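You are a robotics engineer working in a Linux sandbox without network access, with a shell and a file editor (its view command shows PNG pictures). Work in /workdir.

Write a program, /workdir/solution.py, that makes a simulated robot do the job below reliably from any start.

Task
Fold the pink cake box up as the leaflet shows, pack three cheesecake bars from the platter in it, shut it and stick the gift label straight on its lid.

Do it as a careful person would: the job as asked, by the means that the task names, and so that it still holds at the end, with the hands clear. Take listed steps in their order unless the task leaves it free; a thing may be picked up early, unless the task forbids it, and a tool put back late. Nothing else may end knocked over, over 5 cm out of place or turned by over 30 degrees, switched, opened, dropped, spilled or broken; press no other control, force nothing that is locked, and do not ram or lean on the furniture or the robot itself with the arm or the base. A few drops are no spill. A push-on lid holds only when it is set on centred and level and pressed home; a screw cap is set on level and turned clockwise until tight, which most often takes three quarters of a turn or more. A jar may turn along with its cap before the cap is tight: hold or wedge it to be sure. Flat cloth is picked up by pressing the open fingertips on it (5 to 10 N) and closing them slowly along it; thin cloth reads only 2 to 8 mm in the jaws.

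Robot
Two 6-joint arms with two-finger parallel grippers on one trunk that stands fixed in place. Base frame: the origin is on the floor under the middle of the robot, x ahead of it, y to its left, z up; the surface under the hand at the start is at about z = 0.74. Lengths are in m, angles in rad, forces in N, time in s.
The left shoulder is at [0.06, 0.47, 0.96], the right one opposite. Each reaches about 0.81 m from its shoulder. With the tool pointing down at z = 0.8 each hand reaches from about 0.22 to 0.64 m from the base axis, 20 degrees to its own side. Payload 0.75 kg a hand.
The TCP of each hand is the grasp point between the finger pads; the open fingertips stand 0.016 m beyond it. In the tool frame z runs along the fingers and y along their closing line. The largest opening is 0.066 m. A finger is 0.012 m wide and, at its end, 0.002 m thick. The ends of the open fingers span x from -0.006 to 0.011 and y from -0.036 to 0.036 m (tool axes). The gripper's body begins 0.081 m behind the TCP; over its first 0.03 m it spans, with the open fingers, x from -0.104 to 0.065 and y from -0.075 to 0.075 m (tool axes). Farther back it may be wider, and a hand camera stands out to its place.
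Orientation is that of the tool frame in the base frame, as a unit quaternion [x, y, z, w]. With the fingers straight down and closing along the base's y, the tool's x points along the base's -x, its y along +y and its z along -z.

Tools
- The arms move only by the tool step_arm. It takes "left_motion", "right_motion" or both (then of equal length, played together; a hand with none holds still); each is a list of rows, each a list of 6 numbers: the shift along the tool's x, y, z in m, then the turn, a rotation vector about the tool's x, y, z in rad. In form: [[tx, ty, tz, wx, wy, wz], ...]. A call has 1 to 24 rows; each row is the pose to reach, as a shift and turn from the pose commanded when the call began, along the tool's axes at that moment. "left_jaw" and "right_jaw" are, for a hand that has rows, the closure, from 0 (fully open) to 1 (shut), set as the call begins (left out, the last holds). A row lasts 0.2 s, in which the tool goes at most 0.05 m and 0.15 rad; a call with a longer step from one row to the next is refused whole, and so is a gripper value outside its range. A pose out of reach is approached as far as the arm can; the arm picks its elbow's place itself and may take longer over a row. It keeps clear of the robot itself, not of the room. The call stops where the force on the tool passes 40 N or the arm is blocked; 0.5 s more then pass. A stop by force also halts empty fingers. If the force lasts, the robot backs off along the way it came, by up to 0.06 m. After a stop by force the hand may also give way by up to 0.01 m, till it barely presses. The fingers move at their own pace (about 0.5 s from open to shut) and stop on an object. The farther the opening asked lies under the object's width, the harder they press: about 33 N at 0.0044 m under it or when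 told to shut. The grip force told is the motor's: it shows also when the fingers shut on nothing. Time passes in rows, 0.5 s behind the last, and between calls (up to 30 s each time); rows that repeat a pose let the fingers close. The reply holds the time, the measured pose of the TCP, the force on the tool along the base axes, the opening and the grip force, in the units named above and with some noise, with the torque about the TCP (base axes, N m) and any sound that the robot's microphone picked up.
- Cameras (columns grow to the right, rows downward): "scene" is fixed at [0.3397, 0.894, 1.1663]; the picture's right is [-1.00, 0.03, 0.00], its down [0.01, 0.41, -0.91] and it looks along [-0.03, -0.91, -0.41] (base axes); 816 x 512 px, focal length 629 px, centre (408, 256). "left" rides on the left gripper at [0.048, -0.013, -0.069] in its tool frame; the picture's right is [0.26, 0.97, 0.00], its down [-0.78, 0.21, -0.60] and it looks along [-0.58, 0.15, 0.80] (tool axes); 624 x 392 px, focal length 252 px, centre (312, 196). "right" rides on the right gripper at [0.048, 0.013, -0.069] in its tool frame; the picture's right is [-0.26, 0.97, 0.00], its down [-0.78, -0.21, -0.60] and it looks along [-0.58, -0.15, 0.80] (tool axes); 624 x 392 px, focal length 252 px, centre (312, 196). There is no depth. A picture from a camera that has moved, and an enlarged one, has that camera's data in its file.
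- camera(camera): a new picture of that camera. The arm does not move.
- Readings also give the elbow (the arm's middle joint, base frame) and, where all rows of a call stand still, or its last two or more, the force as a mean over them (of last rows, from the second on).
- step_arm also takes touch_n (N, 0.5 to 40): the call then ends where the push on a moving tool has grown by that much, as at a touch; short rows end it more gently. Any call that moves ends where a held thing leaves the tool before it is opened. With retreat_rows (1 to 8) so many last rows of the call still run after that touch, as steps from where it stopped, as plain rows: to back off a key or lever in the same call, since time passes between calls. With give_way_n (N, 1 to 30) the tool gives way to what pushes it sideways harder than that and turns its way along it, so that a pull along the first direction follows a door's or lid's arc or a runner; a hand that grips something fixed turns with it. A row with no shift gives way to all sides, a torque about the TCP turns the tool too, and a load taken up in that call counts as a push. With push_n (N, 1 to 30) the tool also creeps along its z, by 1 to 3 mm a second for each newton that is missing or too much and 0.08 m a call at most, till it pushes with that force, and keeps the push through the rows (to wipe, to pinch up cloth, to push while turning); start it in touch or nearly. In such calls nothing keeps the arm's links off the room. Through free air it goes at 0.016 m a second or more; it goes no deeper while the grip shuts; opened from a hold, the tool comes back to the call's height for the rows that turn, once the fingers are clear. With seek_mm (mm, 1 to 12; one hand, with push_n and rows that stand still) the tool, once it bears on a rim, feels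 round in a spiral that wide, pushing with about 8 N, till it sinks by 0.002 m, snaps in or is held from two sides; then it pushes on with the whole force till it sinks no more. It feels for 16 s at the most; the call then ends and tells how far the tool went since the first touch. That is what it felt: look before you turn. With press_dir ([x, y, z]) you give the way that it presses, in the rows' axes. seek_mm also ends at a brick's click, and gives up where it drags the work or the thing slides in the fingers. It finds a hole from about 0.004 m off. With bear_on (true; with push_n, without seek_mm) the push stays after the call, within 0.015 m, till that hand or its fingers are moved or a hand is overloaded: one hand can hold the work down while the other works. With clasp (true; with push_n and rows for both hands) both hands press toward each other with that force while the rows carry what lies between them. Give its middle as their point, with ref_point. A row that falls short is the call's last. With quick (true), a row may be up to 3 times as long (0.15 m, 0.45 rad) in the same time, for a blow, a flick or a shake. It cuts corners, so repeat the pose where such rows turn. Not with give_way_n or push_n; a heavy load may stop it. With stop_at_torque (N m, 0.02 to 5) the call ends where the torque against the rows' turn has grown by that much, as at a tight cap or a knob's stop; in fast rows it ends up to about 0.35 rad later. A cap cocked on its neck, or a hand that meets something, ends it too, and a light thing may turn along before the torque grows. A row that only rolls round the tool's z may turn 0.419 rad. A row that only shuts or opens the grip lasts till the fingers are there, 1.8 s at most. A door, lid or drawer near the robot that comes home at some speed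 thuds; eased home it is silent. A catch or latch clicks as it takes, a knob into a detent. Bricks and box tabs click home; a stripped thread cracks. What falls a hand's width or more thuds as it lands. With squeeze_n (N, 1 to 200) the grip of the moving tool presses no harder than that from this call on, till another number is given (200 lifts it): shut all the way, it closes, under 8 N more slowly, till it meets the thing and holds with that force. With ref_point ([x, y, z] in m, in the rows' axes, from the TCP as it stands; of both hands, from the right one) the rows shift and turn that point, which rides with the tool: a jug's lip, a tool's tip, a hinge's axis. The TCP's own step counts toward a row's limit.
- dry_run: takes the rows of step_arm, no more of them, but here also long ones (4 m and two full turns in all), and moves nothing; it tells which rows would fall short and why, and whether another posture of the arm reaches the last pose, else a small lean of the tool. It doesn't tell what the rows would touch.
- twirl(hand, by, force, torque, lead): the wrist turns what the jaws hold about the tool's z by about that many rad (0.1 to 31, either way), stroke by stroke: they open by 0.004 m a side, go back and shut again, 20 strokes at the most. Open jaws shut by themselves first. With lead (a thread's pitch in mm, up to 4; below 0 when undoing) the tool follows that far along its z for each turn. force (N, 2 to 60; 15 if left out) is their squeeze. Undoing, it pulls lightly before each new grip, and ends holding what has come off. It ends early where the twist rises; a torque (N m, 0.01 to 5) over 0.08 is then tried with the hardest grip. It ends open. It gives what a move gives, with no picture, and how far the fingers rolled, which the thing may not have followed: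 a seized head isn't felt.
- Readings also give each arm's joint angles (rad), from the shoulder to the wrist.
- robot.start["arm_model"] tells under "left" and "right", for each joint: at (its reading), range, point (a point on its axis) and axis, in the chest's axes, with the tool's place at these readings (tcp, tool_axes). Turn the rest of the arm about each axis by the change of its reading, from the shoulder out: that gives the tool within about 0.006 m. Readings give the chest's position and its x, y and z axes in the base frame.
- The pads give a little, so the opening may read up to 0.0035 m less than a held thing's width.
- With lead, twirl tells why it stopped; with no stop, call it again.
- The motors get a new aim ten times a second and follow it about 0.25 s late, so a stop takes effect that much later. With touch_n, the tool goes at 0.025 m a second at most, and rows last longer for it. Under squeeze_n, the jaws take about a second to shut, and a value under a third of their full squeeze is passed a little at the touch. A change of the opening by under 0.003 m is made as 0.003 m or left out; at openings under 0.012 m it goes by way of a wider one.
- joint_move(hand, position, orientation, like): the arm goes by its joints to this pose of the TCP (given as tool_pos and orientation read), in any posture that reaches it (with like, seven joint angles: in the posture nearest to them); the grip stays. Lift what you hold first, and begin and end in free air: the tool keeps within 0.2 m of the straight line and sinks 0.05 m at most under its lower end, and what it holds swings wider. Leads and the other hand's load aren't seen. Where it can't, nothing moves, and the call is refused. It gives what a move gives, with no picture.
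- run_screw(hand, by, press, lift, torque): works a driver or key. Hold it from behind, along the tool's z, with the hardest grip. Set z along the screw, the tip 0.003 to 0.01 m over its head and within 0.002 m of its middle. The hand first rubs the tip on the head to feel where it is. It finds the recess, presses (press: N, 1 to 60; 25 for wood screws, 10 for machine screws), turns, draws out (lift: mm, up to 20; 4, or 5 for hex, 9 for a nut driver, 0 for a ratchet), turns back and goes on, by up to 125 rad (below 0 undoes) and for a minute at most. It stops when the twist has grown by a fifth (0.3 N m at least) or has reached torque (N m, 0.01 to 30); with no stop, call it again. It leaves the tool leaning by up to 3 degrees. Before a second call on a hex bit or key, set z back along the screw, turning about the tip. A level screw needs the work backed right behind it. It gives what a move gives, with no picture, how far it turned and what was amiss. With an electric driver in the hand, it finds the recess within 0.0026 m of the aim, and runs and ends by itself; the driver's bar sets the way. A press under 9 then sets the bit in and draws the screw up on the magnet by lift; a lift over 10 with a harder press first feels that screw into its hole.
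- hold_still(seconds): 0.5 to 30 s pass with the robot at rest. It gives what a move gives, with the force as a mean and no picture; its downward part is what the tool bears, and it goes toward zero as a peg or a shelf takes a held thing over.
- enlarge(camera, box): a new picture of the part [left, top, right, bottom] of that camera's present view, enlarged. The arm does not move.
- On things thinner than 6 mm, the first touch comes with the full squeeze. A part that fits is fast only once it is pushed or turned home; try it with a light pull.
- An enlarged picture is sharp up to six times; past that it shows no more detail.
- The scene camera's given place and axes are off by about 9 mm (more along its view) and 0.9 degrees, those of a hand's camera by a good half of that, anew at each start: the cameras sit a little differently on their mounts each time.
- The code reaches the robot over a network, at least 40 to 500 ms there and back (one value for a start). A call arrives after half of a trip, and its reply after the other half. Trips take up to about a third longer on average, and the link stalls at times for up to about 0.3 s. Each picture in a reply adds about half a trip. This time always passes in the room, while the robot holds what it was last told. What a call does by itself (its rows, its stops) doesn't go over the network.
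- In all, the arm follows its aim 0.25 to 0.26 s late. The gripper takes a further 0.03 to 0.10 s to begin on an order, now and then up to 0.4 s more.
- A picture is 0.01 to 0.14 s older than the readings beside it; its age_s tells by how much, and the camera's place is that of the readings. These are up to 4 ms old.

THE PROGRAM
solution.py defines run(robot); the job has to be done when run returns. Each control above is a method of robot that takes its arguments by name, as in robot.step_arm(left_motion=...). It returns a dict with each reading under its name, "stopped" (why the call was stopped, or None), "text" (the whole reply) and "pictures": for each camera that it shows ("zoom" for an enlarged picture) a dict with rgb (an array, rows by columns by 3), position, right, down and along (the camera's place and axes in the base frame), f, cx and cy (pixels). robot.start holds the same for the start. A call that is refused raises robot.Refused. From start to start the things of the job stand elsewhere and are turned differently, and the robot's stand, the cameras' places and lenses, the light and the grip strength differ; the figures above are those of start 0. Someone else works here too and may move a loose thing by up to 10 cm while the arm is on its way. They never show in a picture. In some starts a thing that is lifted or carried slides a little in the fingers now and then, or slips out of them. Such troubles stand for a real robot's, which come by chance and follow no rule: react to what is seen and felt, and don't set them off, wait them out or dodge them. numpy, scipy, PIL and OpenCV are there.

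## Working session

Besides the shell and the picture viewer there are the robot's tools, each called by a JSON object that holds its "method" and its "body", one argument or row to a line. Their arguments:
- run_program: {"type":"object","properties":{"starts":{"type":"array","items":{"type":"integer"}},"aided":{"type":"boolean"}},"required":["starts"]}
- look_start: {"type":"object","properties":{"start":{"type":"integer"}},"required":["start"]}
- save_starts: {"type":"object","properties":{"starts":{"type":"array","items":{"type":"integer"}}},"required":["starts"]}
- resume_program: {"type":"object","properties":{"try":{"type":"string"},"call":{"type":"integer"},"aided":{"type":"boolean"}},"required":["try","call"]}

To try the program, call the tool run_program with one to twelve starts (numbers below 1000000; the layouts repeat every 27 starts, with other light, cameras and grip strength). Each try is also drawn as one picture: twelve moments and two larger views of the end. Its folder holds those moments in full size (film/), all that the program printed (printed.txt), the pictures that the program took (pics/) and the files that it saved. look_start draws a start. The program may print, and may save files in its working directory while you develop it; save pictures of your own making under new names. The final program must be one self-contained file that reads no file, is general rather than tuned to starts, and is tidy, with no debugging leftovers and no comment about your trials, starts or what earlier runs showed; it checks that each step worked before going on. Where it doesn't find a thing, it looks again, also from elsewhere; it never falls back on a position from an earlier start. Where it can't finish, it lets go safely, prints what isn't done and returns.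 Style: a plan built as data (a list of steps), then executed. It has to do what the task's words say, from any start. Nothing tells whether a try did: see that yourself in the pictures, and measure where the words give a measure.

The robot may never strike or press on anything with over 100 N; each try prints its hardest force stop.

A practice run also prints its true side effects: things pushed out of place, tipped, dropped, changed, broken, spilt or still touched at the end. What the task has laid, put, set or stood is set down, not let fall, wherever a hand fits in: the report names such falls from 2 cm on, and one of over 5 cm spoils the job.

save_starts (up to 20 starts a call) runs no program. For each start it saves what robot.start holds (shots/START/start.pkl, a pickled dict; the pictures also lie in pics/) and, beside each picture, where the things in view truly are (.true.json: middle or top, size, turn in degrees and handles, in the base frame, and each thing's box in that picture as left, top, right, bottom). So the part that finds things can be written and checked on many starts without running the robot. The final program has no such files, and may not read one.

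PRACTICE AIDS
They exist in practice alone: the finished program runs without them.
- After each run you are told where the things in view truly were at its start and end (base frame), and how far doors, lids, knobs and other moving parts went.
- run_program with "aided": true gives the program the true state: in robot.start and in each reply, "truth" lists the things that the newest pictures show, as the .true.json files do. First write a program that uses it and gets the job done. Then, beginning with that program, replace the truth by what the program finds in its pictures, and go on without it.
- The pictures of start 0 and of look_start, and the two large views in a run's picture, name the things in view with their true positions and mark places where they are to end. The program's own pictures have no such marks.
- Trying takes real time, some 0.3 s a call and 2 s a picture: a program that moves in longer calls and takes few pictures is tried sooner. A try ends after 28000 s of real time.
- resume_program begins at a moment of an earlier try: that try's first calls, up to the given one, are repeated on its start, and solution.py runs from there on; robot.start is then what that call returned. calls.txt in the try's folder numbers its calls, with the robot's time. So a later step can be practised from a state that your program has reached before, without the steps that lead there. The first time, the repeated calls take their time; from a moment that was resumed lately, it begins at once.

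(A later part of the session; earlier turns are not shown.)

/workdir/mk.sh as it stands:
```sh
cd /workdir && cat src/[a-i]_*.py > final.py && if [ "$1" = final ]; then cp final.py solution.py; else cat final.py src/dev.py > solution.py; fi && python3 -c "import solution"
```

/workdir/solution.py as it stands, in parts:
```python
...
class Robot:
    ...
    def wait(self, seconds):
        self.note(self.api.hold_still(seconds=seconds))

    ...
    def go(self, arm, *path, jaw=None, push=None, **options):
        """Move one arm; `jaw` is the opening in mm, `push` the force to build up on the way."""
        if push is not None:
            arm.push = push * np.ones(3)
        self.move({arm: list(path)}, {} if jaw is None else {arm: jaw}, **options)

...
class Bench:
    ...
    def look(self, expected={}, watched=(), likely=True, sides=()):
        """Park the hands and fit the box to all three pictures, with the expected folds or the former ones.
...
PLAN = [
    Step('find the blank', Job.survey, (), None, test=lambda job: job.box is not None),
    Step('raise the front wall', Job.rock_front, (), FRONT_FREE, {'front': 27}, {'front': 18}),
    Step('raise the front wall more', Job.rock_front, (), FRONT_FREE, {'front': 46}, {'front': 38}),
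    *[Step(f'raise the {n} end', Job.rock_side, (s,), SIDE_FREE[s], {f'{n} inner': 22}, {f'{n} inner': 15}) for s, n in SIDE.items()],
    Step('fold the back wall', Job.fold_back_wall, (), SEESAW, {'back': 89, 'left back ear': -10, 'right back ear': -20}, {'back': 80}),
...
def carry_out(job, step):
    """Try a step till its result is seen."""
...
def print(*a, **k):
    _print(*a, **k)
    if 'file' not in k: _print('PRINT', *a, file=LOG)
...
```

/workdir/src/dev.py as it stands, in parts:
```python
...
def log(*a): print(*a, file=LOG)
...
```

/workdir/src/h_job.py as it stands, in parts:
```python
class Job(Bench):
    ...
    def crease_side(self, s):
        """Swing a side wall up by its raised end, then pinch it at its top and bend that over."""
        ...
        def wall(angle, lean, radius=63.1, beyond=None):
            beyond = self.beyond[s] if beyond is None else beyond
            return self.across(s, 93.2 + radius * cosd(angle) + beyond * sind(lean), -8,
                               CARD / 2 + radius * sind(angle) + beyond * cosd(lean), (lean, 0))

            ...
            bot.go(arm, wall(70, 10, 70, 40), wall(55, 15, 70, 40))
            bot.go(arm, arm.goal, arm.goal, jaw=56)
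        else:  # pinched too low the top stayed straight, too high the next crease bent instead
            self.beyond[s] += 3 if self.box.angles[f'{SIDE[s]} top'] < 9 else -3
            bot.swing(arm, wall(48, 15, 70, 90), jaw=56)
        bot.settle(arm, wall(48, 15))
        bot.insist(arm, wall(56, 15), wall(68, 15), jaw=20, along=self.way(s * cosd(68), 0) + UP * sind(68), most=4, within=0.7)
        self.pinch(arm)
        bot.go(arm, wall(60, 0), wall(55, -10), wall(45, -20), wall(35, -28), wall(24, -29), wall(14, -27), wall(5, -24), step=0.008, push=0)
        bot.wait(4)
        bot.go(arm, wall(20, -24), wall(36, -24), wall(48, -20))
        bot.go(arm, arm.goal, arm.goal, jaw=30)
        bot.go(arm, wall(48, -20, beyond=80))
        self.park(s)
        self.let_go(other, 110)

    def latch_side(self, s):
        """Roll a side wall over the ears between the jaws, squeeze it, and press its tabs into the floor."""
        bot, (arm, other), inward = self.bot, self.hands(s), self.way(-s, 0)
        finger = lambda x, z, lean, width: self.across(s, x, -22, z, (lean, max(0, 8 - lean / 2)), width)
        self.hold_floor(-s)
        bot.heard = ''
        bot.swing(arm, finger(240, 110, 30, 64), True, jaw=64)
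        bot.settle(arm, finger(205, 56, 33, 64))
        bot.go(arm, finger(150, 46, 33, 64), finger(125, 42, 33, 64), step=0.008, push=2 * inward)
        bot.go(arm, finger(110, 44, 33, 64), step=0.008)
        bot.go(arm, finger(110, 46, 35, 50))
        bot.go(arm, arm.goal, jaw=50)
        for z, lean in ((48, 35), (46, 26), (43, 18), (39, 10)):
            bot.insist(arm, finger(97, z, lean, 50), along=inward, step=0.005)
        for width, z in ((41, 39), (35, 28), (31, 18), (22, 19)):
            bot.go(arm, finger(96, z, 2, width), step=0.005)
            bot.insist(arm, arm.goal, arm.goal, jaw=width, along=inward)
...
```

```bash
cd /workdir; cut -c1-200 runs/097_start93/log.txt | grep -v 'camera\|came' | sed 's/step //' | head -90
```

```text
resume /workdir/ck/1150.80_0.2954_0.3027.pkl /workdir/ck/1150.80_0.2954_0.3025.pkl
LOOK 539 4512/0.86 cpu 0.4 err [-3.5 -5.2 -0.3] RFE+5 || F=89 B=81 LFE=87 LBE=84 LO=42 LT=40 LI=24 RFE=87 RBE=82 RI=22 | 0.340 -0.022 -87 tilt 0
  540 hover:1058<hold:1065 R[220.3 -49.7 233.1] F[ 2 -2 -1] w0.0
  541 hover:1058<hold:1065 R[ 53.2 -17.8 112.7] F[ 2 -1  0] w0.0
  544 hover:1060<hold:1065 R[ 51.3 -16.2  19.5] F[0 1 0] w0.0
  545 hover:1060<hold:1065 R[ 49.8 -18.9  15.8] F[0 0 1] w0.0
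  546 hover:1060<hold:1065 R[ 50.8 -22.5  13.5] F[0 0 0] w0.0
  547 hold:1066<hold_floor:1317 R[ 52.1 -23.5   3.9] F[ 2 -1  1] w0.0
  548 hold:1067<hold_floor:1317 R[ 51.1 -23.3   2.9] F[ 2  1 26] w0.0
LIFT right 1.9
  549 crease_side:1341<<module>:1 L[-164.3   -8.4  141.1] F[-2 -2  0] w55.6
  550 crease_side:1342<<module>:1 L[-135.9   -8.2   48.9] F[-1 -1  1] w55.6
  551 crease_side:1343<<module>:1 L[-119.2   -6.    59.6] F[-3  0  1] w20.0
  552 pinch:1132<crease_side:1344 L[-117.3   -5.5   60.1] F[-4 -2  3] w3.2
  553 crease_side:1345<<module>:1 L[-157.1   -5.4    5.8] F[2 2 1] w3.0
       F=88.7 B=80.7 LFE=87.0 LBE=83.5 LO=1.9 LT=95.4 LI=23.5 RFE=87.2 RBE=81.7 RI=22.1 | 0.340 -0.022 -87 tilt 0 || label [0.554, -0.308, 0.815] -93.0 0
  555 hold crease_side:1346<<module>:1 R[ 51.2 -23.3   2.7] F[ 0  1 28] w0.0
  556 crease_side:1347<<module>:1 L[-139.8   -5.5   45.8] F[-1  0  1] w2.4
       F=88.7 B=80.7 LFE=87.0 LBE=83.5 LO=42.2 LT=63.5 LI=9.1 RFE=87.2 RBE=81.7 RI=22.1 | 0.340 -0.022 -87 tilt 0 || label [0.554, -0.308, 0.815] -93.0 0
  558 crease_side:1348<<module>:1 L[-137.2   -5.2   45.3] F[ 2  1 -1] w30.4
  559 crease_side:1349<<module>:1 L[-108.9   -7.2  118.2] F[ 0 -1  0] w30.4
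  560 park:967<crease_side:1350 L[-279.4  -25.4  233.6] F[0 2 0] w66.0
  561 let_go:1080<crease_side:1351 R[ 51.4 -23.3   3.3] F[2 0 8] w0.0
  562 let_go:1081<crease_side:1351 R[ 50.7 -22.1 113.5] F[ 1  0 -1] w0.0
  563 park:967<look:1031 R[218.2 -54.5 234.4] F[-2  1  0] w65.6
  564 park:967<look:1031 R[220.1 -51.  232.9] F[-1  2  1] w65.6
LOOK 567 4647/0.84 4649/0.84 cpu 4.3 err [-3.5 -5.2 -0.4] RFE+5 || F=89 B=81 LFE=87 LBE=84 LO=26 LT=55 LI=23 RFE=87 RBE=82 RI=22 | 0.340 -0.022 -87 tilt 0
  568 hover:1058<hold:1065 R[217.  -52.6 231.5] F[ 2 -1 -1] w0.0
  569 hover:1058<hold:1065 R[ 50.9 -23.6 109.5] F[ 2 -3 -1] w0.0
  572 hover:1060<hold:1065 R[ 48.9 -23.   15.7] F[0 1 1] w0.0
  573 hover:1060<hold:1065 R[ 51.6 -24.7  12.1] F[ 1 -2  1] w0.0
  574 hover:1060<hold:1065 R[ 52.4 -24.7  12.2] F[ 1 -2  1] w0.0
  575 hold:1066<hold_floor:1317 R[ 49.  -22.1   7.2] F[1 0 1] w0.0
  576 hold:1067<hold_floor:1317 R[ 50.3 -22.2   2.7] F[ 0 -1 22] w0.0
LIFT right 2.1
  577 latch_side:1359<carry_out:1666 L[-280.7  -26.7  233.6] F[ 0  1 -1] w66.0
  578 join latch_side:1359<carry_out:1666
  579 join latch_side:1359<carry_out:1666
  580 join latch_side:1359<carry_out:1666
  581 join latch_side:1359<carry_out:1666
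  582 join latch_side:1359<carry_out:1666
  583 join latch_side:1359<carry_out:1666
  584 latch_side:1359<carry_out:1666 L[-212.8  -22.3  126.5] F[-2 -1  0] w66.0
  585 latch_side:1360<carry_out:1666 L[-178.8  -21.    72.9] F[-1 -1  0] w66.0
  586 latch_side:1361<carry_out:1666 L[-104.8  -16.    65.5] F[-23  -9  19] w66.0
  587 latch_side:1362<carry_out:1666 L[-92.3 -13.3  74.5] F[0 1 1] w66.0 stops so far: 1, the hardest at 44 N stopped in row 2 (left hand): the force on the tool passed its limit at 44 N (the rea
  588 join latch_side:1362<carry_out:1666 stops so far: 1, the hardest at 44 N
  589 join latch_side:1362<carry_out:1666 stops so far: 1, the hardest at 44 N
  590 latch_side:1362<carry_out:1666 R[ 56.2 -21.4   2.9] F[ 4 -2 25] w0.0 stops so far: 1, the hardest at 44 N
PRINT latch the left wall: a move fell short: stopped in row 2 (left hand): the force on the tool passed its limit at 44 N (the readings are from after the stop); the commanded pose is now the measure
  591 join withdraw:972<carry_out:1670 stops so far: 1, the hardest at 44 N
  592 withdraw:976<carry_out:1670 L[-96.7 -16.1  70.8] F[-1 -1  1] w66.0 stops so far: 1, the hardest at 44 N
  593 withdraw:977<carry_out:1670 L[-126.   -14.6  134.1] F[ 2  2 -1] w66.0 stops so far: 1, the hardest at 44 N
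  594 withdraw:978<carry_out:1670 L[-126.5  -15.   134.4] F[ 2  1 -2] w66.0 stops so far: 1, the hardest at 44 N
  595 join withdraw:972<carry_out:1670 stops so far: 1, the hardest at 44 N
  596 withdraw:976<carry_out:1670 R[ 56.7 -21.4   3.5] F[ 2 -1  1] w0.0 stops so far: 1, the hardest at 44 N
  597 withdraw:977<carry_out:1670 R[ 56.9 -19.3  74.3] F[ 0 -1 -2] w0.0 stops so far: 1, the hardest at 44 N
  598 withdraw:978<carry_out:1670 R[ 57.9 -18.5 131.9] F[ 0  0 -1] w0.0 stops so far: 1, the hardest at 44 N
  599 park:967<look:1031 R[219.2 -52.3 237.5] F[-1  2  1] w66.0 stops so far: 1, the hardest at 44 N
  600 park:967<look:1031 R[220.3 -48.7 236.7] F[0 1 1] w66.0 stops so far: 1, the hardest at 44 N
  601 park:967<look:1031 L[-272.6  -18.1  239.6] F[1 1 0] w66.0 stops so far: 1, the hardest at 44 N
  602 join park:967<look:1031 stops so far: 1, the hardest at 44 N
  603 join park:967<look:1031 stops so far: 1, the hardest at 44 N
  604 join park:967<look:1031 stops so far: 1, the hardest at 44 N
  605 join park:967<look:1031 stops so far: 1, the hardest at 44 N
  606 join park:967<look:1031 stops so far: 1, the hardest at 44 N
  607 join park:967<look:1031 stops so far: 1, the hardest at 44 N
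  608 park:967<look:1031 L[-278.   -29.6  232. ] F[ 0  0 -1] w66.0 stops so far: 1, the hardest at 44 N
LOOK 611 4258/0.81 4490/0.91 cpu 2.5 err [-2.7 -5.2 -0.3] LI-5 RFE+5 || F=88 B=80 LFE=87 LBE=84 LO=24 LT=55 LI=28 RFE=87 RBE=82 RI=22 | 0.343 -0.029 -89 tilt 0
PRINT FAILED 12 latch the left wall it did not work in 1 tries
  612 join withdraw:972<run_:1801 stops so far: 1, the hardest at 44 N
  613 join withdraw:972<run_:1801 stops so far: 1, the hardest at 44 N
PRINT END 12 t=1306 real 163 | F=88 B=80 LFE=87 LBE=84 LO=24 LT=55 LI=28 RFE=87 RBE=82 RI=22 | 0.343 -0.029 -89 tilt 0
```

```bash
cd /workdir; python3 - <<'E'
import sys; sys.path.insert(0,'dev'); from sub import sub
sub('src/h_job.py',('''wall(35, -28), wall(24, -29), wall(14, -27), wall(5, -24), step=0.008, push=0)
        bot.wait(4)
        bot.go(arm, wall(20, -24), wall(36, -24), wall(48, -20))
''','''wall(35, -28), wall(22, -29), wall(9, -28), step=0.008, push=0)
        bot.wait(4)
        bot.go(arm, wall(25, -24), wall(45, -18), wall(65, -12), wall(82, -12), step=0.008)
        bot.go(arm, wall(65, -14), wall(48, -20), step=0.008)
'''),('finger(205, 56, 33, 64)','finger(205, 52, 33, 64)'),('finger(150, 46, 33, 64)','finger(150, 43, 33, 64)'))
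E
sh mk.sh; rm -f log.txt; grep -n "wall(9, -28)\|slowly, so that\|wall(82, -12)" solution.py
cat > devcfg.py <<'E'
STOP = 13; LIMIT = 300; PEEK = ['crease_side:1345', 'crease_side:1347'] + ['latch_side:%d' % (1372 + i) for i in (-10,-9,-2,0,1,3,4,6)]
HOOK = "globals()['TRIES']=1; job.beyond[-1] += 3; job.crease_side(-1); job.look({'left outer': 40, 'left top': 55, 'left inner': 22}, ('left outer','left top'))"
E
```

```text
1345:        bot.go(arm, wall(60, 0), wall(55, -10), wall(45, -20), wall(35, -28), wall(22, -29), wall(9, -28), step=0.008, push=0)
1347:        bot.go(arm, wall(25, -24), wall(45, -18), wall(65, -12), wall(82, -12), step=0.008)
1372:        bot.go(arm, finger(95, 22, 2, 12), jaw=12, step=0.002)  # slowly, so that the tabs find their slots
```

{"method": "resume_program", "body": {
  "try": "094_start93",
  "call": 536,
  "aided": true
}}

```text
start 93: the program ran to its end; ended at 1317 s after 85 calls; force stops 1, the hardest at 42 N; side effects: none; picture: runs/098_start93/film.png
truly, at the start (base frame, m): pink cake box middle [0.359, 0.03, 0.741], turned -119.0 degrees; cheesecake bar middle [0.355, 0.311, 0.758], turned 13.0 degrees; pink cake box inside top [0.362, 0.028, 0.743], turned -119.0 degrees; cheesecake bar middle [0.341, 0.388, 0.758], turned 8.0 degrees; cheesecake bar middle [0.327, 0.465, 0.758], turned 12.0 degrees; gift label middle [0.554, -0.308, 0.815], turned -93.0 degrees; platter middle [0.341, 0.388, 0.743], turned 10.0 degrees; pink cake box left front ear middle [0.338, 0.172, 0.741], turned to -0.0 degrees (shut 90.0, open 0.0); pink cake box right outer wall middle [0.299, -0.08, 0.741], turned to -0.0 degrees (shut 90.0, open 0.0); pink cake box left inner wall middle [0.452, 0.2, 0.741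], turned to 0.0 degrees (shut 90.0, open 0.0); pink cake box right front ear middle [0.228, -0.03, 0.741], turned to -0.0 degrees (shut 90.0, open 0.0); pink cake box left wall top middle [0.436, 0.17, 0.741], turned to 0.0 degrees (shut 90.0, open 0.0); pink cake box right wall top middle [0.282, -0.111, 0.741], turned to 0.0 degrees (shut 90.0, open 0.0); pink cake box front wall middle [0.282, 0.072, 0.741], turned to 0.0 degrees (shut 90.0, open 0.0); pink cake box left outer wall middle [0.419, 0.139, 0.741], turned to -0.0 degrees (shut 90.0, open 0.0); pink cake box right inner wall middle [0.265, -0.141, 0.741], turned to 0.0 degrees (shut 90.0, open 0.0)
truly, at the end (base frame, m): pink cake box middle [0.343, -0.032, 0.741], turned -89.0 degrees; cheesecake bar middle [0.355, 0.311, 0.758], turned 13.0 degrees; pink cake box inside top [0.347, -0.032, 0.743], turned -89.0 degrees; cheesecake bar middle [0.341, 0.388, 0.758], turned 8.0 degrees; cheesecake bar middle [0.327, 0.465, 0.758], turned 12.0 degrees; gift label middle [0.554, -0.308, 0.815], turned -93.0 degrees; pink cake box right lid wing middle [0.421, -0.137, 0.858], turned to 0.1 degrees (shut 90.0, open 0.0); pink cake box left inner wall middle [0.341, 0.122, 0.813], turned to 5.0 degrees (shut 90.0, open 0.0); pink cake box right inner wall middle [0.345, -0.224, 0.754], turned to 22.1 degrees (shut 90.0, open 0.0); pink cake box right front ear middle [0.311, -0.124, 0.772], turned to 87.2 degrees (shut 90.0, open 0.0); pink cake box left wall top middle [0.341, 0.115, 0.779], turned to 42.0 degrees (shut 90.0, open 0.0); pink cake box left lid wing middle [0.419, 0.074, 0.858], turned to 0.0 degrees (shut 90.0, open 0.0); pink cake box right wall top middle [0.344, -0.192, 0.742], turned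 to 0.8 degrees (shut 90.0, open 0.0); pink cake box right back ear middle [0.381, -0.125, 0.776], turned to 81.6 degrees (shut 90.0, open 0.0); pink cake box tuck flap middle [0.435, -0.031, 0.939], turned to -0.0 degrees (shut 90.0, open 0.0); pink cake box right outer wall middle [0.344, -0.157, 0.742], turned to 0.1 degrees (shut 90.0, open 0.0)
truly, parts that move: pink cake box left front ear turns from 90 (shut) to 0 (open) degrees: -0 at the start, -0 to 88.4 on the way, 87 at the end; pink cake box right outer wall turns from 90 (shut) to 0 (open) degrees: -0 at the start, -0 to 0.2 on the way, 0.1 at the end; pink cake box left inner wall turns from 90 (shut) to 0 (open) degrees: 0 at the start, -24.9 to 39 on the way, 5 at the end; pink cake box right front ear turns from 90 (shut) to 0 (open) degrees: -0 at the start, -0 to 87.2 on the way, 87.2 at the end; pink cake box left wall top turns from 90 (shut) to 0 (open) degrees: 0 at the start, 0 to 73.8 on the way, 42 at the end; pink cake box right wall top turns from 90 (shut) to 0 (open) degrees: 0 at the start, 0 to 0.8 on the way, 0.8 at the end; pink cake box front wall turns from 90 (shut) to 0 (open) degrees: 0 at the start, 0 to 88.8 on the way, 88.5 at the end; pink cake box left outer wall turns from 90 (shut) to 0 (open) degrees: -0 at the start, -0 to 77.8 on the way, 32.6 at the end
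latch the left wall: a move fell short: stopped in row 2 (left hand): the force on the tool passed its limit at 42 N (the readings are from after the stop); the commanded pose is now the measured one
FAILED 12 latch the left wall it did not work in 1 tries
END step 12 t=1317 real 186 | F=88 B=80 LFE=87 LBE=84 LO=33 LT=42 LI=5 RFE=87 RBE=82 RI=22 | 0.343 -0.032 -89 tilt 0
```

```bash
cd /workdir; cat > /tmp/ct.sh <<'E'
grep -v 'came \|join \|park:\|hover:\|let_go:\|hold:' runs/$1/log.txt | sed 's/step //; s/<carry_out:[0-9]*//; s/<<module>:1//; s/|| label.*//; s/ LFE=[0-9.]*//; s/ RFE=[0-9.]*//; s/ | 0\..*//; s/latch_side//; s/crease_side/c/' | awk '/^       /{printf " ||%s", $0; next}{printf "\n%s", $0}' | sed 's/  */ /g' | cut -c1-170
E
sh /tmp/ct.sh 098_start93
```

```text
resume /workdir/ck/1150.80_0.2954_0.3027.pkl /workdir/ck/1150.80_0.2954_0.3025.pkl
LOOK 539 4512/0.86 cpu 0.6 err [-3.5 -5.1 -0.3] RFE+5 || F=89 B=81 LBE=84 LO=42 LT=40 LI=24 RBE=82 RI=22
LIFT right 1.9
 549 c:1341 L[-164.3 -9.3 141.1] F[-1 -2 1] w55.6
 550 c:1342 L[-136.6 -8.1 49.3] F[-3 -1 0] w55.6
 551 c:1342 L[-135. -7.8 48. ] F[-2 -2 2] w55.6
 552 c:1343 L[-120.5 -6.9 61.5] F[-10 -6 10] w19.6
 553 c:1343 L[-119.1 -6.8 62.3] F[-11 -5 13] w19.6
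 554 c:1343 L[-119.6 -6.8 61.9] F[-10 -5 13] w19.6
 555 c:1343 L[-119.5 -6.7 61.9] F[-11 -5 13] w19.6
 556 pinch:1132<c:1344 L[-116.3 -6.4 64.9] F[-10 -4 15] w3.2
 557 c:1345 L[-157. -5.9 10.7] F[0 0 3] w3.6 || F=88.7 B=80.8 LBE=83.5 LO=2.6 LT=73.8 LI=38.9 RBE=81.7 RI=22.1
 559 hold c:1346 R[ 51.6 -23.6 2.7] F[ 1 2 27] w0.0
 560 c:1347 L[-101.5 -6.6 68. ] F[-5 -3 8] w3.4 || F=88.6 B=80.5 LBE=83.5 LO=77.8 LT=46.6 LI=-16.0 RBE=81.6 RI=22.1
 562 c:1348 L[-138.6 -6.1 48.2] F[-7 -3 5] w2.8
 563 c:1349 L[-136.4 -6.8 46.5] F[-3 1 2] w29.8
 564 c:1350 L[-107.6 -8.2 118.7] F[0 0 0] w29.8
LOOK 572 4669/0.84 4662/0.84 cpu 4.1 err [-3.4 -4. -0.8] LO-5 LT-15 LI+15 RFE+5 || F=89 B=80 LBE=84 LO=39 LT=42 LI=5 RBE=82 RI=22
LIFT right 1.9
 582 :1360 L[-281.2 -30.2 232.8] F[1 1 0] w66.0
 589 :1360 L[-211.9 -22. 126.4] F[-1 -2 -2] w66.0
 590 :1361 L[-177.4 -22.2 70.4] F[-1 -2 2] w66.0
 591 :1362 L[-104.8 -14.5 63.8] F[-23 -8 19] w63.4 || F=88.6 B=80.2 LBE=83.4 LO=46.9 LT=69.2 LI=36.1 RBE=81.6 RI=22.1
 593 :1363 L[-89.8 -12.2 75.3] F[0 0 2] w64.0 stops so far: 1, the hardest at 42 N stopped in row 2 (left hand): the force on the tool passed its limit at 42 N (the readi
 597 :1363 R[ 58.8 -23.1 2.6] F[ 5 -2 31] w0.0 stops so far: 1, the hardest at 42 N || F=88.5 B=79.9 LBE=83.5 LO=57.6 LT=63.4 LI=29.1 RBE=81.6 RI=22.1
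PRINT latch the left wall: a move fell short: stopped in row 2 (left hand): the force on the tool passed its limit at 42 N (the readings are from after the stop); the com
 600 withdraw:976 L[-94.5 -15.3 70.8] F[-2 -1 2] w64.2 stops so far: 1, the hardest at 42 N
 601 withdraw:977 L[-125.1 -12.7 132.1] F[ 1 1 -1] w64.2 stops so far: 1, the hardest at 42 N
 602 withdraw:978 L[-125.4 -13. 132. ] F[ 1 2 -1] w64.2 stops so far: 1, the hardest at 42 N
 604 withdraw:976 R[ 59.4 -23.4 3.5] F[-1 0 3] w0.0 stops so far: 1, the hardest at 42 N
 605 withdraw:977 R[ 63.3 -22.2 73.4] F[ 0 0 -1] w0.0 stops so far: 1, the hardest at 42 N
 606 withdraw:978 R[ 64.6 -21.5 131. ] F[ 0 0 -1] w0.0 stops so far: 1, the hardest at 42 N
LOOK 619 4204/0.82 4586/0.91 cpu 2.1 err [-3. -4.3 -0.9] LT-16 LI+16 RFE+5 || F=88 B=80 LBE=84 LO=33 LT=42 LI=5 RBE=82 RI=22
PRINT FAILED 12 latch the left wall it did not work in 1 tries
PRINT END 12 t=1317 real 186 | F=88 B=80 LBE=84 LO=33 LT=42 LI=5 RBE=82 RI=22
```

```bash
cd /workdir; python3 - <<'E'
import sys; sys.path.insert(0,'dev'); from sub import sub
sub('src/h_job.py',('finger(205, 52, 33, 64)','finger(205, 56, 33, 64)'),('finger(150, 43, 33, 64)','finger(150, 46, 33, 64)'))
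E
sh mk.sh; rm -f log.txt; grep -n "wall(9, -28)\|slowly, so that\|wall(82, -12)" solution.py
cat > devcfg.py <<'E'
STOP = 13; LIMIT = 900; PEEK = ['crease_side:1345', 'crease_side:1347'] + ['latch_side:%d' % (1372 + i) for i in (-10,-9,-8,-5,-2,0,1,3,4,6)]
HOOK = """
globals()['TRIES']=1
for st in PLAN[13:15]:
    try: carry_out(job, st)
    except Trouble as e: print(e)
"""
E
grep -v 'came \|join \|park:\|hover:\|let_go:\|hold:' runs/096_start93/log.txt | sed 's/step //; s/<carry_out:[0-9]*//' | sed -n 4,18p | cut -c1-120
```

```text
1345:        bot.go(arm, wall(60, 0), wall(55, -10), wall(45, -20), wall(35, -28), wall(22, -29), wall(9, -28), step=0.008, push=0)
1347:        bot.go(arm, wall(25, -24), wall(45, -18), wall(65, -12), wall(82, -12), step=0.008)
1372:        bot.go(arm, finger(95, 22, 2, 12), jaw=12, step=0.002)  # slowly, so that the tabs find their slots
  549 latch_side:1359 L[-280.1  -28.1  233.8] F[0 0 0] w65.6
  556 latch_side:1359 L[-212.7  -22.8  126. ] F[-2 -2  0] w65.6
  557 latch_side:1360 L[-178.8  -20.2   73.3] F[-2 -2  2] w65.6
  558 latch_side:1360 L[-177.1  -20.    73.5] F[-2 -1  1] w65.6
  559 latch_side:1360 L[-176.6  -20.4   73.5] F[-2 -1 -1] w65.6
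  560 latch_side:1361 L[-97.  -23.5  61.6] F[-2 -1  2] w65.6
  561 latch_side:1362 L[-81.7 -23.3  64.4] F[-3  0  2] w65.6
  562 latch_side:1363 L[-87.5 -23.4  63.8] F[ 2  1 -1] w65.6
  563 latch_side:1364 L[-88.4 -22.7  64.1] F[ 1  1 -1] w49.8
  564 latch_side:1366 L[-76.5 -22.3  64.4] F[-3 -1  1] w49.8
  565 latch_side:1366 L[-73.1 -22.9  60.7] F[-3 -1  2] w49.6
  566 latch_side:1366 L[-73.4 -23.2  59.9] F[-2 -1  0] w49.6
  567 latch_side:1366 L[-73.3 -23.2  59.7] F[-3 -1  1] w49.6
  568 latch_side:1366 L[-73.1 -23.2  59.7] F[-2 -1  2] w49.8
  569 latch_side:1366 L[-74.1 -22.1  52.5] F[-2 -2  3] w49.6
```

{"method": "resume_program", "body": {
  "try": "094_start93",
  "call": 536,
  "aided": true
}}

```text
start 93: the program ran to its end; ended at 1574 s after 257 calls; force stops 0; side effects: none; picture: runs/099_start93/film.png
truly, at the start (base frame, m): pink cake box middle [0.359, 0.03, 0.741], turned -119.0 degrees; cheesecake bar middle [0.355, 0.311, 0.758], turned 13.0 degrees; pink cake box inside top [0.362, 0.028, 0.743], turned -119.0 degrees; cheesecake bar middle [0.341, 0.388, 0.758], turned 8.0 degrees; cheesecake bar middle [0.327, 0.465, 0.758], turned 12.0 degrees; gift label middle [0.554, -0.308, 0.815], turned -93.0 degrees; platter middle [0.341, 0.388, 0.743], turned 10.0 degrees; pink cake box left front ear middle [0.338, 0.172, 0.741], turned to -0.0 degrees (shut 90.0, open 0.0); pink cake box right outer wall middle [0.299, -0.08, 0.741], turned to -0.0 degrees (shut 90.0, open 0.0); pink cake box left inner wall middle [0.452, 0.2, 0.741], turned to 0.0 degrees (shut 90.0, open 0.0); pink cake box right front ear middle [0.228, -0.03, 0.741], turned to -0.0 degrees (shut 90.0, open 0.0); pink cake box left wall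 top middle [0.436, 0.17, 0.741], turned to 0.0 degrees (shut 90.0, open 0.0); pink cake box right wall top middle [0.282, -0.111, 0.741], turned to 0.0 degrees (shut 90.0, open 0.0); pink cake box front wall middle [0.282, 0.072, 0.741], turned to 0.0 degrees (shut 90.0, open 0.0); pink cake box left outer wall middle [0.419, 0.139, 0.741], turned to -0.0 degrees (shut 90.0, open 0.0); pink cake box right inner wall middle [0.265, -0.141, 0.741], turned to 0.0 degrees (shut 90.0, open 0.0)
truly, at the end (base frame, m): pink cake box middle [0.335, -0.027, 0.741], turned -87.0 degrees; cheesecake bar middle [0.355, 0.311, 0.758], turned 13.0 degrees; pink cake box inside top [0.339, -0.026, 0.743], turned -87.0 degrees; cheesecake bar middle [0.341, 0.388, 0.758], turned 8.0 degrees; cheesecake bar middle [0.327, 0.465, 0.758], turned 12.0 degrees; gift label middle [0.554, -0.308, 0.815], turned -93.0 degrees; pink cake box right lid wing middle [0.398, -0.129, 0.86], turned to 0.1 degrees (shut 90.0, open 0.0); pink cake box right wall top middle [0.339, -0.117, 0.805], turned to 86.6 degrees (shut 90.0, open 0.0); pink cake box left lid wing middle [0.388, 0.081, 0.86], turned to 0.0 degrees (shut 90.0, open 0.0); pink cake box tuck flap middle [0.394, -0.024, 0.942], turned to -0.0 degrees (shut 90.0, open 0.0); pink cake box right front ear middle [0.307, -0.118, 0.772], turned to 89.5 degrees (shut 90.0, open 0.0); pink cake box right outer wall middle [0.339, -0.12, 0.773], turned to 89.6 degrees (shut 90.0, open 0.0); pink cake box right inner wall middle [0.339, -0.113, 0.774], turned to 92.8 degrees (shut 90.0, open 0.0); pink cake box left wall top middle [0.33, 0.064, 0.805], turned to 86.5 degrees (shut 90.0, open 0.0); pink cake box lid middle [0.393,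 -0.024, 0.859], turned to -0.4 degrees (shut 90.0, open 0.0); platter middle [0.341, 0.388, 0.743], turned 10.0 degrees
truly, parts that move: pink cake box left front ear turns from 90 (shut) to 0 (open) degrees: -0 at the start, -0 to 89.8 on the way, 89.5 at the end; pink cake box right outer wall turns from 90 (shut) to 0 (open) degrees: -0 at the start, -0 to 90 on the way, 89.6 at the end; pink cake box left inner wall turns from 90 (shut) to 0 (open) degrees: 0 at the start, 0 to 110.7 on the way, 92.8 at the end; pink cake box right front ear turns from 90 (shut) to 0 (open) degrees: -0 at the start, -0 to 89.6 on the way, 89.5 at the end; pink cake box left wall top turns from 90 (shut) to 0 (open) degrees: 0 at the start, 0 to 86.9 on the way, 86.5 at the end; pink cake box right wall top turns from 90 (shut) to 0 (open) degrees: 0 at the start, -3.7 to 86.8 on the way, 86.6 at the end; pink cake box front wall turns from 90 (shut) to 0 (open) degrees: 0 at the start, 0 to 89.3 on the way, 89.3 at the end; pink cake box left outer wall turns from 90 (shut) to 0 (open) degrees: -0 at the start, -0 to 90.3 on the way, 89.6 at the end
END step 13 t=1574 real 646 | F=89 B=89 LFE=90 LBE=83 LO=90 LT=86 LI=93 RFE=90 RBE=90 RO=90 RT=87 RI=93 | 0.335 -0.027 -87 tilt 0
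```

```bash
cd /workdir; sh /tmp/ct.sh 099_start93 | sed 's/ F=[0-9.]*//'
```

```text
resume /workdir/ck/1150.80_0.2954_0.3027.pkl /workdir/ck/1150.80_0.2954_0.3025.pkl
LOOK 539 4511/0.86 cpu 0.4 err [-3.5 -5.2 -0.3] RFE+5 || B=81 LBE=84 LO=42 LT=40 LI=24 RBE=82 RI=22
LIFT left -0.1
 549 c:1331 R[213.2 -5.8 92.6] F[ 1 -3 -1] w40.0
 550 c:1332 R[212.3 -4.4 11.2] F[-1 1 1] w39.8
 551 c:1332 R[212.9 -5.3 7.5] F[0 0 3] w40.0
 552 c:1332 R[212.7 -5.7 7.4] F[1 1 2] w39.8
 553 c:1333 R[151.3 -6.9 43.5] F[ 4 -1 3] w40.6
 554 c:1334 R[161.4 -8.3 43.5] F[-3 3 1] w2.0
 555 c:1335 R[ 95.6 -10.3 107.6] F[ 3 -1 -4] w2.0
 556 hold c:1336 L[-49.8 -22.6 3.2] F[ 1 0 26] w0.0
 557 c:1337 R[137.9 -11.1 95.2] F[-4 3 -4] w2.0
 558 c:1338 R[138.3 -9.5 100.4] F[-2 1 -1] w56.2
 559 c:1342 R[131.5 -10.1 51.1] F[0 0 1] w56.2
 560 c:1342 R[131.7 -10.9 48.2] F[-2 1 1] w56.2
 561 c:1342 R[133.1 -10.4 46.7] F[0 1 1] w56.2
 562 c:1343 R[121.7 -5.9 58.3] F[ 1 -2 0] w20.4
 563 pinch:1132<c:1344 R[120.7 -5.6 58.6] F[ 1 -1 1] w2.6
 564 c:1345 R[154.9 -6.1 13.8] F[-2 0 3] w3.8 || B=79.9 LBE=83.5 LO=42.0 LT=39.4 LI=23.5 RBE=81.9 RO=8.6 RT=84.4 RI=32.3
 566 hold c:1346 L[-49.8 -23. 2.7] F[ 1 0 24] w0.0
 567 c:1347 R[108.1 -5.3 65. ] F[ 4 -3 4] w2.4 || B=79.9 LBE=83.5 LO=42.0 LT=39.4 LI=23.5 RBE=85.6 RO=75.0 RT=26.0 RI=4.7
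 569 c:1348 R[136.3 -5.8 47.9] F[ 1 -1 -2] w2.4
 570 c:1349 R[138.2 -6.2 48.8] F[ 2 -1 0] w30.4
 571 c:1350 R[111.8 -5.8 122. ] F[-1 0 -1] w30.4
LOOK 579 4031/0.84 4031/0.84 cpu 2.8 err [-3. -4.8 -0.1] RFE+5 || B=79 LBE=83 LO=42 LT=39 LI=24 RBE=82 RO=33 RT=49 RI=20
LIFT left -0.0
 590 :1360 R[225.4 -46.5 233.7] F[ 0 1 -1] w66.0
 597 :1360 R[215.3 -18.7 127. ] F[ 1 -3 0] w66.0
 598 :1361 R[181.9 -18. 73.3] F[ 1 -1 1] w66.0
 599 :1361 R[178. -17.3 74. ] F[1 0 1] w66.0
 600 :1361 R[177.8 -20. 73.6] F[ 0 -1 0] w66.0
 601 :1362 R[ 97.6 -25.9 59.6] F[ 2 -2 0] w66.0 || B=79.4 LBE=83.4 LO=42.0 LT=39.4 LI=23.6 RBE=81.9 RO=57.1 RT=64.5 RI=42.1
 603 :1363 R[ 84.4 -24.8 61.5] F[ 3 -1 1] w66.0 || B=79.4 LBE=83.4 LO=42.0 LT=39.4 LI=23.6 RBE=83.0 RO=66.5 RT=60.4 RI=40.6
 605 :1364 R[ 87.1 -24.3 61.6] F[-1 2 0] w66.0 || B=79.4 LBE=83.4 LO=42.0 LT=39.4 LI=23.6 RBE=83.0 RO=63.3 RT=61.5 RI=40.0
 607 :1365 R[ 88. -24.8 60.7] F[0 2 1] w50.4
 608 :1367 R[ 77.1 -24.5 62.1] F[ 3 -2 0] w50.2 || B=79.4 LBE=83.4 LO=42.0 LT=39.4 LI=23.6 RBE=88.1 RO=84.7 RT=52.7 RI=33.3
 610 :1367 R[ 74. -24.5 58.5] F[ 3 -2 1] w50.0 || B=79.4 LBE=83.4 LO=42.0 LT=39.4 LI=23.6 RBE=88.3 RO=85.2 RT=59.5 RI=37.2
 612 :1367 R[ 72.5 -24.6 51.9] F[ 2 -2 1] w50.0 || B=79.4 LBE=83.4 LO=42.0 LT=39.4 LI=23.6 RBE=88.2 RO=85.0 RT=65.9 RI=42.5
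 614 :1367 R[ 71.3 -24.3 45.3] F[ 2 -1 1] w50.0 || B=79.4 LBE=83.4 LO=42.0 LT=39.4 LI=23.6 RBE=88.5 RO=86.0 RT=66.0 RI=52.8
 616 :1367 R[ 71.1 -24.2 45. ] F[ 0 -1 2] w50.0 || B=79.4 LBE=83.4 LO=42.0 LT=39.4 LI=23.6 RBE=88.5 RO=86.1 RT=66.1 RI=52.7
 618 :1367 R[ 71.1 -24.7 44.7] F[ 2 -1 1] w50.2 || B=79.4 LBE=83.4 LO=42.0 LT=39.4 LI=23.6 RBE=88.5 RO=86.1 RT=66.1 RI=53.3
 620 :1367 R[ 71.1 -24.7 44.5] F[ 1 -1 2] w50.0 || B=79.4 LBE=83.4 LO=42.0 LT=39.4 LI=23.6 RBE=88.5 RO=86.2 RT=66.2 RI=53.3
 622 :1369 R[ 74.9 -24.8 40.5] F[ 1 -1 1] w50.2
 623 :1370 R[ 74.4 -25. 40.1] F[-1 0 1] w41.4 || B=79.4 LBE=83.4 LO=42.0 LT=39.3 LI=23.6 RBE=88.8 RO=87.3 RT=63.8 RI=69.2
 625 :1370 R[ 74.2 -25. 40.1] F[ 0 -1 2] w41.4 || B=79.4 LBE=83.4 LO=42.0 LT=39.3 LI=23.6 RBE=88.8 RO=87.4 RT=64.7 RI=68.1
 627 :1370 R[ 74.9 -25.8 40.1] F[ 0 -1 1] w41.6 || B=79.4 LBE=83.4 LO=42.0 LT=39.3 LI=23.6 RBE=88.8 RO=87.4 RT=65.4 RI=67.7
 629 :1369 R[ 77.5 -25.7 30.3] F[-3 -1 4] w41.4
 630 :1370 R[ 77.9 -25.6 28.6] F[-2 1 3] w35.8 || B=79.4 LBE=83.4 LO=42.0 LT=39.3 LI=23.6 RBE=89.1 RO=88.3 RT=67.0 RI=81.4
 632 :1369 R[ 79. -24.6 19.4] F[-2 0 3] w35.6
 633 :1370 R[ 80.2 -24.8 17.3] F[-3 1 1] w30.8 || B=79.4 LBE=83.4 LO=42.0 LT=39.3 LI=23.6 RBE=89.2 RO=88.8 RT=66.7 RI=92.2
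 635 :1369 R[ 84.1 -25.6 17.5] F[-4 1 -3] w31.2
 636 :1370 R[ 84.2 -25.7 17.8] F[-3 2 -2] w22.6 || B=79.4 LBE=83.4 LO=42.0 LT=39.3 LI=23.6 RBE=89.3 RO=89.2 RT=66.8 RI=100.5
 638 :1372 R[ 87.3 -25.8 19.8] F[-1 0 1] w12.6 stopped in row 3 (right hand): the held thing left the tool; the commanded pose is now the measured one || B=79.4 LB
 642 :1372 L[-52.3 -23.4 2.8] F[-1 -1 22] w0.0 || B=79.4 LBE=83.4 LO=42.0 LT=39.3 LI=23.6 RBE=89.7 RO=89.8 RT=67.3 RI=109.4
 644 :1372 R[ 89.1 -26.7 20.8] F[-4 2 -1] w12.0 || B=79.4 LBE=83.4 LO=42.0 LT=39.3 LI=23.6 RBE=89.7 RO=89.8 RT=67.6 RI=109.2
 646 :1373 R[ 90.4 -26.6 20.8] F[ 1 -3 1] w8.8 || B=79.4 LBE=83.4 LO=42.0 LT=39.3 LI=23.6 RBE=89.6 RO=90.0 RT=68.3 RI=111.7
 648 :1375 R[ 89.9 -24.9 14.3] F[ 4 -3 11] w9.0 || B=79.4 LBE=83.4 LO=42.0 LT=39.3 LI=23.6 RBE=89.6 RO=90.0 RT=69.9 RI=110.1
 650 :1376 R[ 90. -22.2 3.3] F[11 -8 27] w8.6 || B=79.4 LBE=83.4 LO=42.0 LT=39.3 LI=23.6 RBE=89.6 RO=90.0 RT=74.3 RI=105.9
 652 :1377 R[ 90. -22. 3.5] F[ 0 -1 5] w8.6
 653 :1378 R[ 90.1 -21.5 3.4] F[0 1 1] w29.6 || B=79.4 LBE=83.4 LO=42.0 LT=39.3 LI=23.6 RBE=89.5 RO=89.7 RT=74.2 RI=104.9
 655 :1379 R[ 93. -23. 76.2] F[ 1 0 -2] w29.6
 670 :1384 R[85.1 -7.1 69. ] F[ 1 -1 0] w0.0
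 671 :1384 R[85. -7.2 67.5] F[ 0 -1 14] w0.0 heard: click, click
 672 :1384 R[85. -7.3 66.3] F[-3 0 20] w0.0
LOOK 683 3462/0.87 3474/0.86 cpu 1.8 err [-3.4 -4.7 -0. ] RBE-7 RT-40 RI-33 || B=88 LBE=83 LO=42 LT=39 LI=24 RBE=90 RO=90 RT=87 RI=93
LIFT right 1.7
 693 :1360 L[-283.1 -28. 233. ] F[2 1 0] w66.0
 700 :1360 L[-213.5 -16.8 125.9] F[-1 -2 0] w66.0
 701 :1361 L[-179.3 -17.4 73. ] F[-2 -2 1] w66.0
 702 :1361 L[-177.5 -19.3 72.9] F[-1 -1 1] w66.0
 703 :1361 L[-176.5 -20.5 73.3] F[0 0 0] w66.0
 704 :1362 L[-96.3 -23.3 62.8] F[-2 -1 1] w66.0 || B=87.9 LBE=83.4 LO=71.8 LT=48.4 LI=42.4 RBE=89.5 RO=89.5 RT=86.7 RI=92.6
 706 :1363 L[-81.1 -24.2 65.6] F[-3 -1 1] w66.0 || B=87.9 LBE=83.4 LO=72.0 LT=48.8 LI=43.8 RBE=89.5 RO=89.5 RT=86.7 RI=92.6
 708 :1364 L[-86.4 -23.4 64.1] F[1 1 0] w66.0 || B=87.9 LBE=83.4 LO=66.3 LT=50.2 LI=46.1 RBE=89.5 RO=89.5 RT=86.7 RI=92.6
 710 :1365 L[-88.4 -22.9 63.8] F[ 1 0 -2] w50.0
 711 :1367 L[-75.8 -22.2 65.5] F[-4 -1 1] w50.2 || B=87.9 LBE=83.4 LO=86.7 LT=42.2 LI=36.7 RBE=89.5 RO=89.5 RT=86.7 RI=92.6
 713 :1367 L[-72.5 -22.9 61.5] F[-2 -1 2] w50.0 || B=87.9 LBE=83.4 LO=87.5 LT=47.8 LI=41.7 RBE=89.5 RO=89.5 RT=86.7 RI=92.6
 715 :1367 L[-72.7 -23. 61.2] F[-2 -1 2] w50.0 || B=87.9 LBE=83.4 LO=87.6 LT=47.8 LI=41.8 RBE=89.5 RO=89.5 RT=86.7 RI=92.6
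 717 :1367 L[-73.1 -23.6 60.4] F[-1 -2 1] w50.0 || B=87.9 LBE=83.4 LO=87.1 LT=48.3 LI=43.2 RBE=89.5 RO=89.5 RT=86.7 RI=92.6
 719 :1367 L[-73. -23.6 60.2] F[-1 -1 1] w50.0 || B=87.9 LBE=83.4 LO=87.2 LT=48.5 LI=43.2 RBE=89.5 RO=89.5 RT=86.7 RI=92.6
 721 :1367 L[-75.1 -21.8 53.4] F[-2 -1 1] w50.0 || B=87.9 LBE=83.4 LO=83.1 LT=56.5 LI=52.0 RBE=89.5 RO=89.5 RT=86.7 RI=92.6
 723 :1367 L[-74.7 -21.7 53.4] F[-2 -2 1] w50.0 || B=87.9 LBE=83.4 LO=82.9 LT=56.6 LI=52.0 RBE=89.5 RO=89.6 RT=86.7 RI=92.6
 725 :1367 L[-73.8 -21.9 53.4] F[-3 -1 2] w50.2 || B=87.9 LBE=83.4 LO=83.8 LT=55.6 LI=52.0 RBE=89.5 RO=89.6 RT=86.7 RI=92.6
 727 :1367 L[-72. -22.5 46.7] F[-3 0 1] w50.0 || B=87.9 LBE=83.4 LO=85.6 LT=60.9 LI=56.9 RBE=89.5 RO=89.6 RT=86.7 RI=92.6
 729 :1369 L[-74.4 -22.8 43. ] F[-2 -1 1] w50.0
 730 :1370 L[-74.7 -23.1 42.8] F[-2 -2 2] w39.6 || B=87.9 LBE=83.4 LO=87.6 LT=64.0 LI=66.9 RBE=89.5 RO=89.6 RT=86.7 RI=92.6
 732 :1369 L[-75. -24.4 32.9] F[1 0 2] w42.2
 733 :1370 L[-77. -24.4 31.5] F[ 0 -1 3] w33.6 || B=87.9 LBE=83.4 LO=87.9 LT=70.8 LI=75.3 RBE=89.5 RO=89.6 RT=86.7 RI=92.6
 735 :1370 L[-77.4 -24.4 30.5] F[0 1 3] w33.2 || B=87.9 LBE=83.4 LO=87.6 LT=72.3 LI=75.3 RBE=89.5 RO=89.6 RT=86.7 RI=92.6
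 737 :1370 L[-77.4 -24.4 30.2] F[ 2 -1 2] w33.2 || B=87.9 LBE=83.4 LO=87.3 LT=72.0 LI=74.6 RBE=89.5 RO=89.6 RT=86.7 RI=92.6
 739 :1370 L[-77.9 -23.8 29.8] F[1 0 2] w36.2 || B=87.9 LBE=83.4 LO=87.3 LT=72.0 LI=75.0 RBE=89.5 RO=89.6 RT=86.7 RI=92.7
 741 :1369 L[-80.1 -23. 21.9] F[1 1 3] w36.4
 742 :1370 L[-80.5 -22.4 19.9] F[1 0 2] w31.6 || B=87.9 LBE=83.4 LO=88.3 LT=73.9 LI=84.0 RBE=89.5 RO=89.6 RT=86.7 RI=92.7
 744 :1369 L[-85. -22.5 18.6] F[ 4 1 -2] w31.8
 745 :1370 L[-85.3 -22.5 19.1] F[ 5 2 -2] w22.0 || B=87.9 LBE=83.4 LO=89.1 LT=75.6 LI=93.2 RBE=89.5 RO=89.6 RT=86.7 RI=92.7
 747 :1372 L[-88.3 -22.7 20.9] F[ 1 -1 1] w12.6 stopped in row 3 (left hand): the held thing left the tool; the commanded pose is now the measured one || B=87.9 LB
 751 :1372 R[ 51.6 -24. 2.8] F[-3 1 22] w0.0 || B=87.9 LBE=83.4 LO=89.8 LT=69.5 LI=107.8 RBE=89.5 RO=89.6 RT=86.7 RI=92.7
 753 :1372 L[-88.7 -24.2 20.3] F[ 5 1 -3] w12.8 || B=87.9 LBE=83.4 LO=89.8 LT=69.5 LI=107.9 RBE=89.5 RO=89.6 RT=86.7 RI=92.7
 755 :1373 L[-88.9 -24.2 21.3] F[ 0 -2 0] w8.6 || B=87.9 LBE=83.4 LO=90.0 LT=69.3 LI=110.7 RBE=89.5 RO=89.6 RT=86.7 RI=92.7
 757 :1375 L[-88.4 -23.9 20.9] F[-7 -4 15] w8.8 || B=87.9 LBE=83.4 LO=90.3 LT=69.7 LI=110.4 RBE=89.5 RO=89.6 RT=86.7 RI=92.7
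 759 :1376 L[-88.4 -20.2 8.1] F[-14 -6 26] w8.4 || B=87.9 LBE=83.4 LO=90.0 LT=73.5 LI=106.7 RBE=89.5 RO=89.6 RT=86.7 RI=92.7
 761 :1377 L[-88.5 -20.4 7.9] F[4 0 1] w8.4
 762 :1378 L[-90.7 -21.2 7. ] F[ 2 1 -1] w29.6 || B=87.9 LBE=83.4 LO=89.8 LT=73.7 LI=105.4 RBE=89.5 RO=89.6 RT=86.7 RI=92.7
 764 :1379 L[-93.2 -21.5 84.6] F[ 0 1 -2] w29.6
 779 :1384 L[-87.3 -8.4 67.4] F[-1 -1 2] w0.0
 780 :1384 L[-86.8 -8.4 66.5] F[ 0 0 14] w0.0 heard: click, click
 781 :1384 L[-85.9 -8.3 65.7] F[ 0 0 26] w0.0
LOOK 792 2910/0.86 2911/0.86 cpu 1.6 err [-2.9 -4.2 -0.5] LBE+7 RBE-6 RT-41 RI-35 || B=89 LBE=83 LO=90 LT=86 LI=93 RBE=90 RO=90 RT=87 RI=93
 793 hold checkpoint:1773<run_:1798
== call 793 t=1574 next 13:crease the right wall | B=89 LBE=83 LO=90 LT=86 LI=93 RBE=90 RO=90 RT=87 RI=93
PRINT END 13 t=1574 real 646 | B=89 LBE=83 LO=90 LT=86 LI=93 RBE=90 RO=90 RT=87 RI=93
```

```bash
cd /workdir; for d in runs/094_*; do echo -n "${d#runs/} "; grep '^== call' $d/log.txt | awk '{for(i=1;i<=NF;i++) if($i ~ /^B=/) printf "%s:%s ", $6, $i}' | sed 's/:[a-z]*:B//g' | cut -c1-100; echo; done; grep -n 'fold_back_wall' runs/094_start93/log.txt | grep -v 'came\|seesaw' | cut -c1-140; ls runs/094_start93
```

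```text
094_start27 6=88 7=88 8=88 9=83 10=83 11=83 12=82 13=88 14=88 15=89 16=89 17=89 18=89 19=90 20=90 21=89 22=90 23

094_start28 6=88 7=88 8=88 9=87 10=85 11=84 

094_start30 6=88 7=88 8=88 9=87 10=87 11=87 12=83 13=88 14=88 15=89 16=89 17=89 18=89 19=90 20=89 21=89 22=90 23

094_start56 6=87 7=87 8=87 9=86 10=84 11=84 12=82 

094_start61 6=86 7=85 8=86 9=85 10=84 11=84 12=83 13=88 14=88 15=89 16=89 17=89 18=89 19=90 20=89 21=89 22=90 23

094_start64 6=86 7=86 8=86 9=86 10=85 11=85 12=81 13=88 14=88 15=89 16=89 17=89 18=89 19=90 20=90 21=90 22=90 23

094_start87 6=87 7=86 8=87 9=86 10=85 11=85 12=83 13=88 14=88 15=89 16=89 17=89 18=89 19=90 20=89 21=89 22=90 23

094_start89 6=85 7=85 8=85 9=84 10=84 11=84 12=82 13=88 14=88 15=89 16=89 17=89 18=89 19=90 20=89 21=90 22=90 23

094_start90 6=89 7=89 8=89 9=89 10=88 11=88 12=85 13=88 14=88 15=89 16=89 17=89 18=89 19=89 20=89 21=89 22=90 23

094_start92 6=87 7=87 8=87 9=86 10=85 11=85 12=83 13=88 14=88 15=89 16=89 17=89 18=89 19=90 20=89 21=89 22=90 23

094_start93 6=86 7=86 8=86 9=85 10=84 11=84 12=81 

094_start94 6=88 7=88 8=88 9=87 10=87 11=87 12=82 13=88 14=88 15=89 16=89 17=89 18=89 19=90 20=90 21=90 22=90 23

224:  201 step fold_back_wall:1230<carry_out:1665 L[-105.7   76.4   34.9] F[0 2 1] w2.4
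225:  202 step fold_back_wall:1235<carry_out:1665 L[-107.3   31.7   29.5] F[1 1 3] w2.0
226:  203 step fold_back_wall:1236<carry_out:1665 R[197.  -73.1 151.1] F[ 2 -2  0] w0.0
227:  204 step fold_back_wall:1236<carry_out:1665 R[202.6  39.8 119.5] F[ 1 -2 -2] w0.0
228:  205 step fold_back_wall:1237<carry_out:1665 R[60.4 38.  90.2] F[ 3 -3 -1] w0.0
229:  206 step fold_back_wall:1238<carry_out:1665 R[45.1 20.8 54.2] F[0 0 1] w0.0
230:  207 step fold_back_wall:1238<carry_out:1665 R[46.2 17.1 49.6] F[ 2 -1  1] w0.0
231:  208 step fold_back_wall:1238<carry_out:1665 R[45.2 17.6 50.6] F[ 2 -2  1] w0.0
232:  209 step fold_back_wall:1239<carry_out:1665 R[41.4 22.  40.2] F[-1  1  2] w0.0
233:  210 step fold_back_wall:1240<carry_out:1665 L[-107.2   30.8   30.4] F[ 1  1 -2] w36.0
234:  211 step fold_back_wall:1241<carry_out:1665 R[42.9 21.3 30.5] F[-2  3 14] w0.0
235:  212 hold fold_back_wall:1242<carry_out:1665 R[43.3 19.  27.1] F[-3  3 11] w0.0
236:  213 step fold_back_wall:1243<carry_out:1665 R[46.2 23.7 34.8] F[ 1  0 -1] w0.0
237:  214 step fold_back_wall:1244<carry_out:1665 L[-105.6   31.8   32.6] F[1 1 1] w2.0
238:  215 step fold_back_wall:1245<carry_out:1665 R[221.3   8.4 144.2] F[-2  2  0] w0.0
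239:  216 step fold_back_wall:1246<carry_out:1665 L[-109.8   57.1   37.6] F[-1 -1  2] w2.0
240:  217 step fold_back_wall:1247<carry_out:1665 L[-108.2   57.2   38.5] F[-2 -2  1] w30.0
241:  218 step fold_back_wall:1248<carry_out:1665 L[-164.3   58.7  100.9] F[ 1  1 -1] w30.0
calls.txt
film
film.png
log.txt
look0033.pkl
look0059.pkl
look0080.pkl
look0104.pkl
look0132.pkl
look0153.pkl
look0175.pkl
look0230.pkl
look0258.pkl
look0299.pkl
look0329.pkl
look0369.pkl
look0392.pkl
look0421.pkl
look0448.pkl
look0476.pkl
look0502.pkl
look0535.pkl
look0619.pkl
look0689.pkl
look0762.pkl
look0840.pkl
pics
printed.txt
solution.py
```

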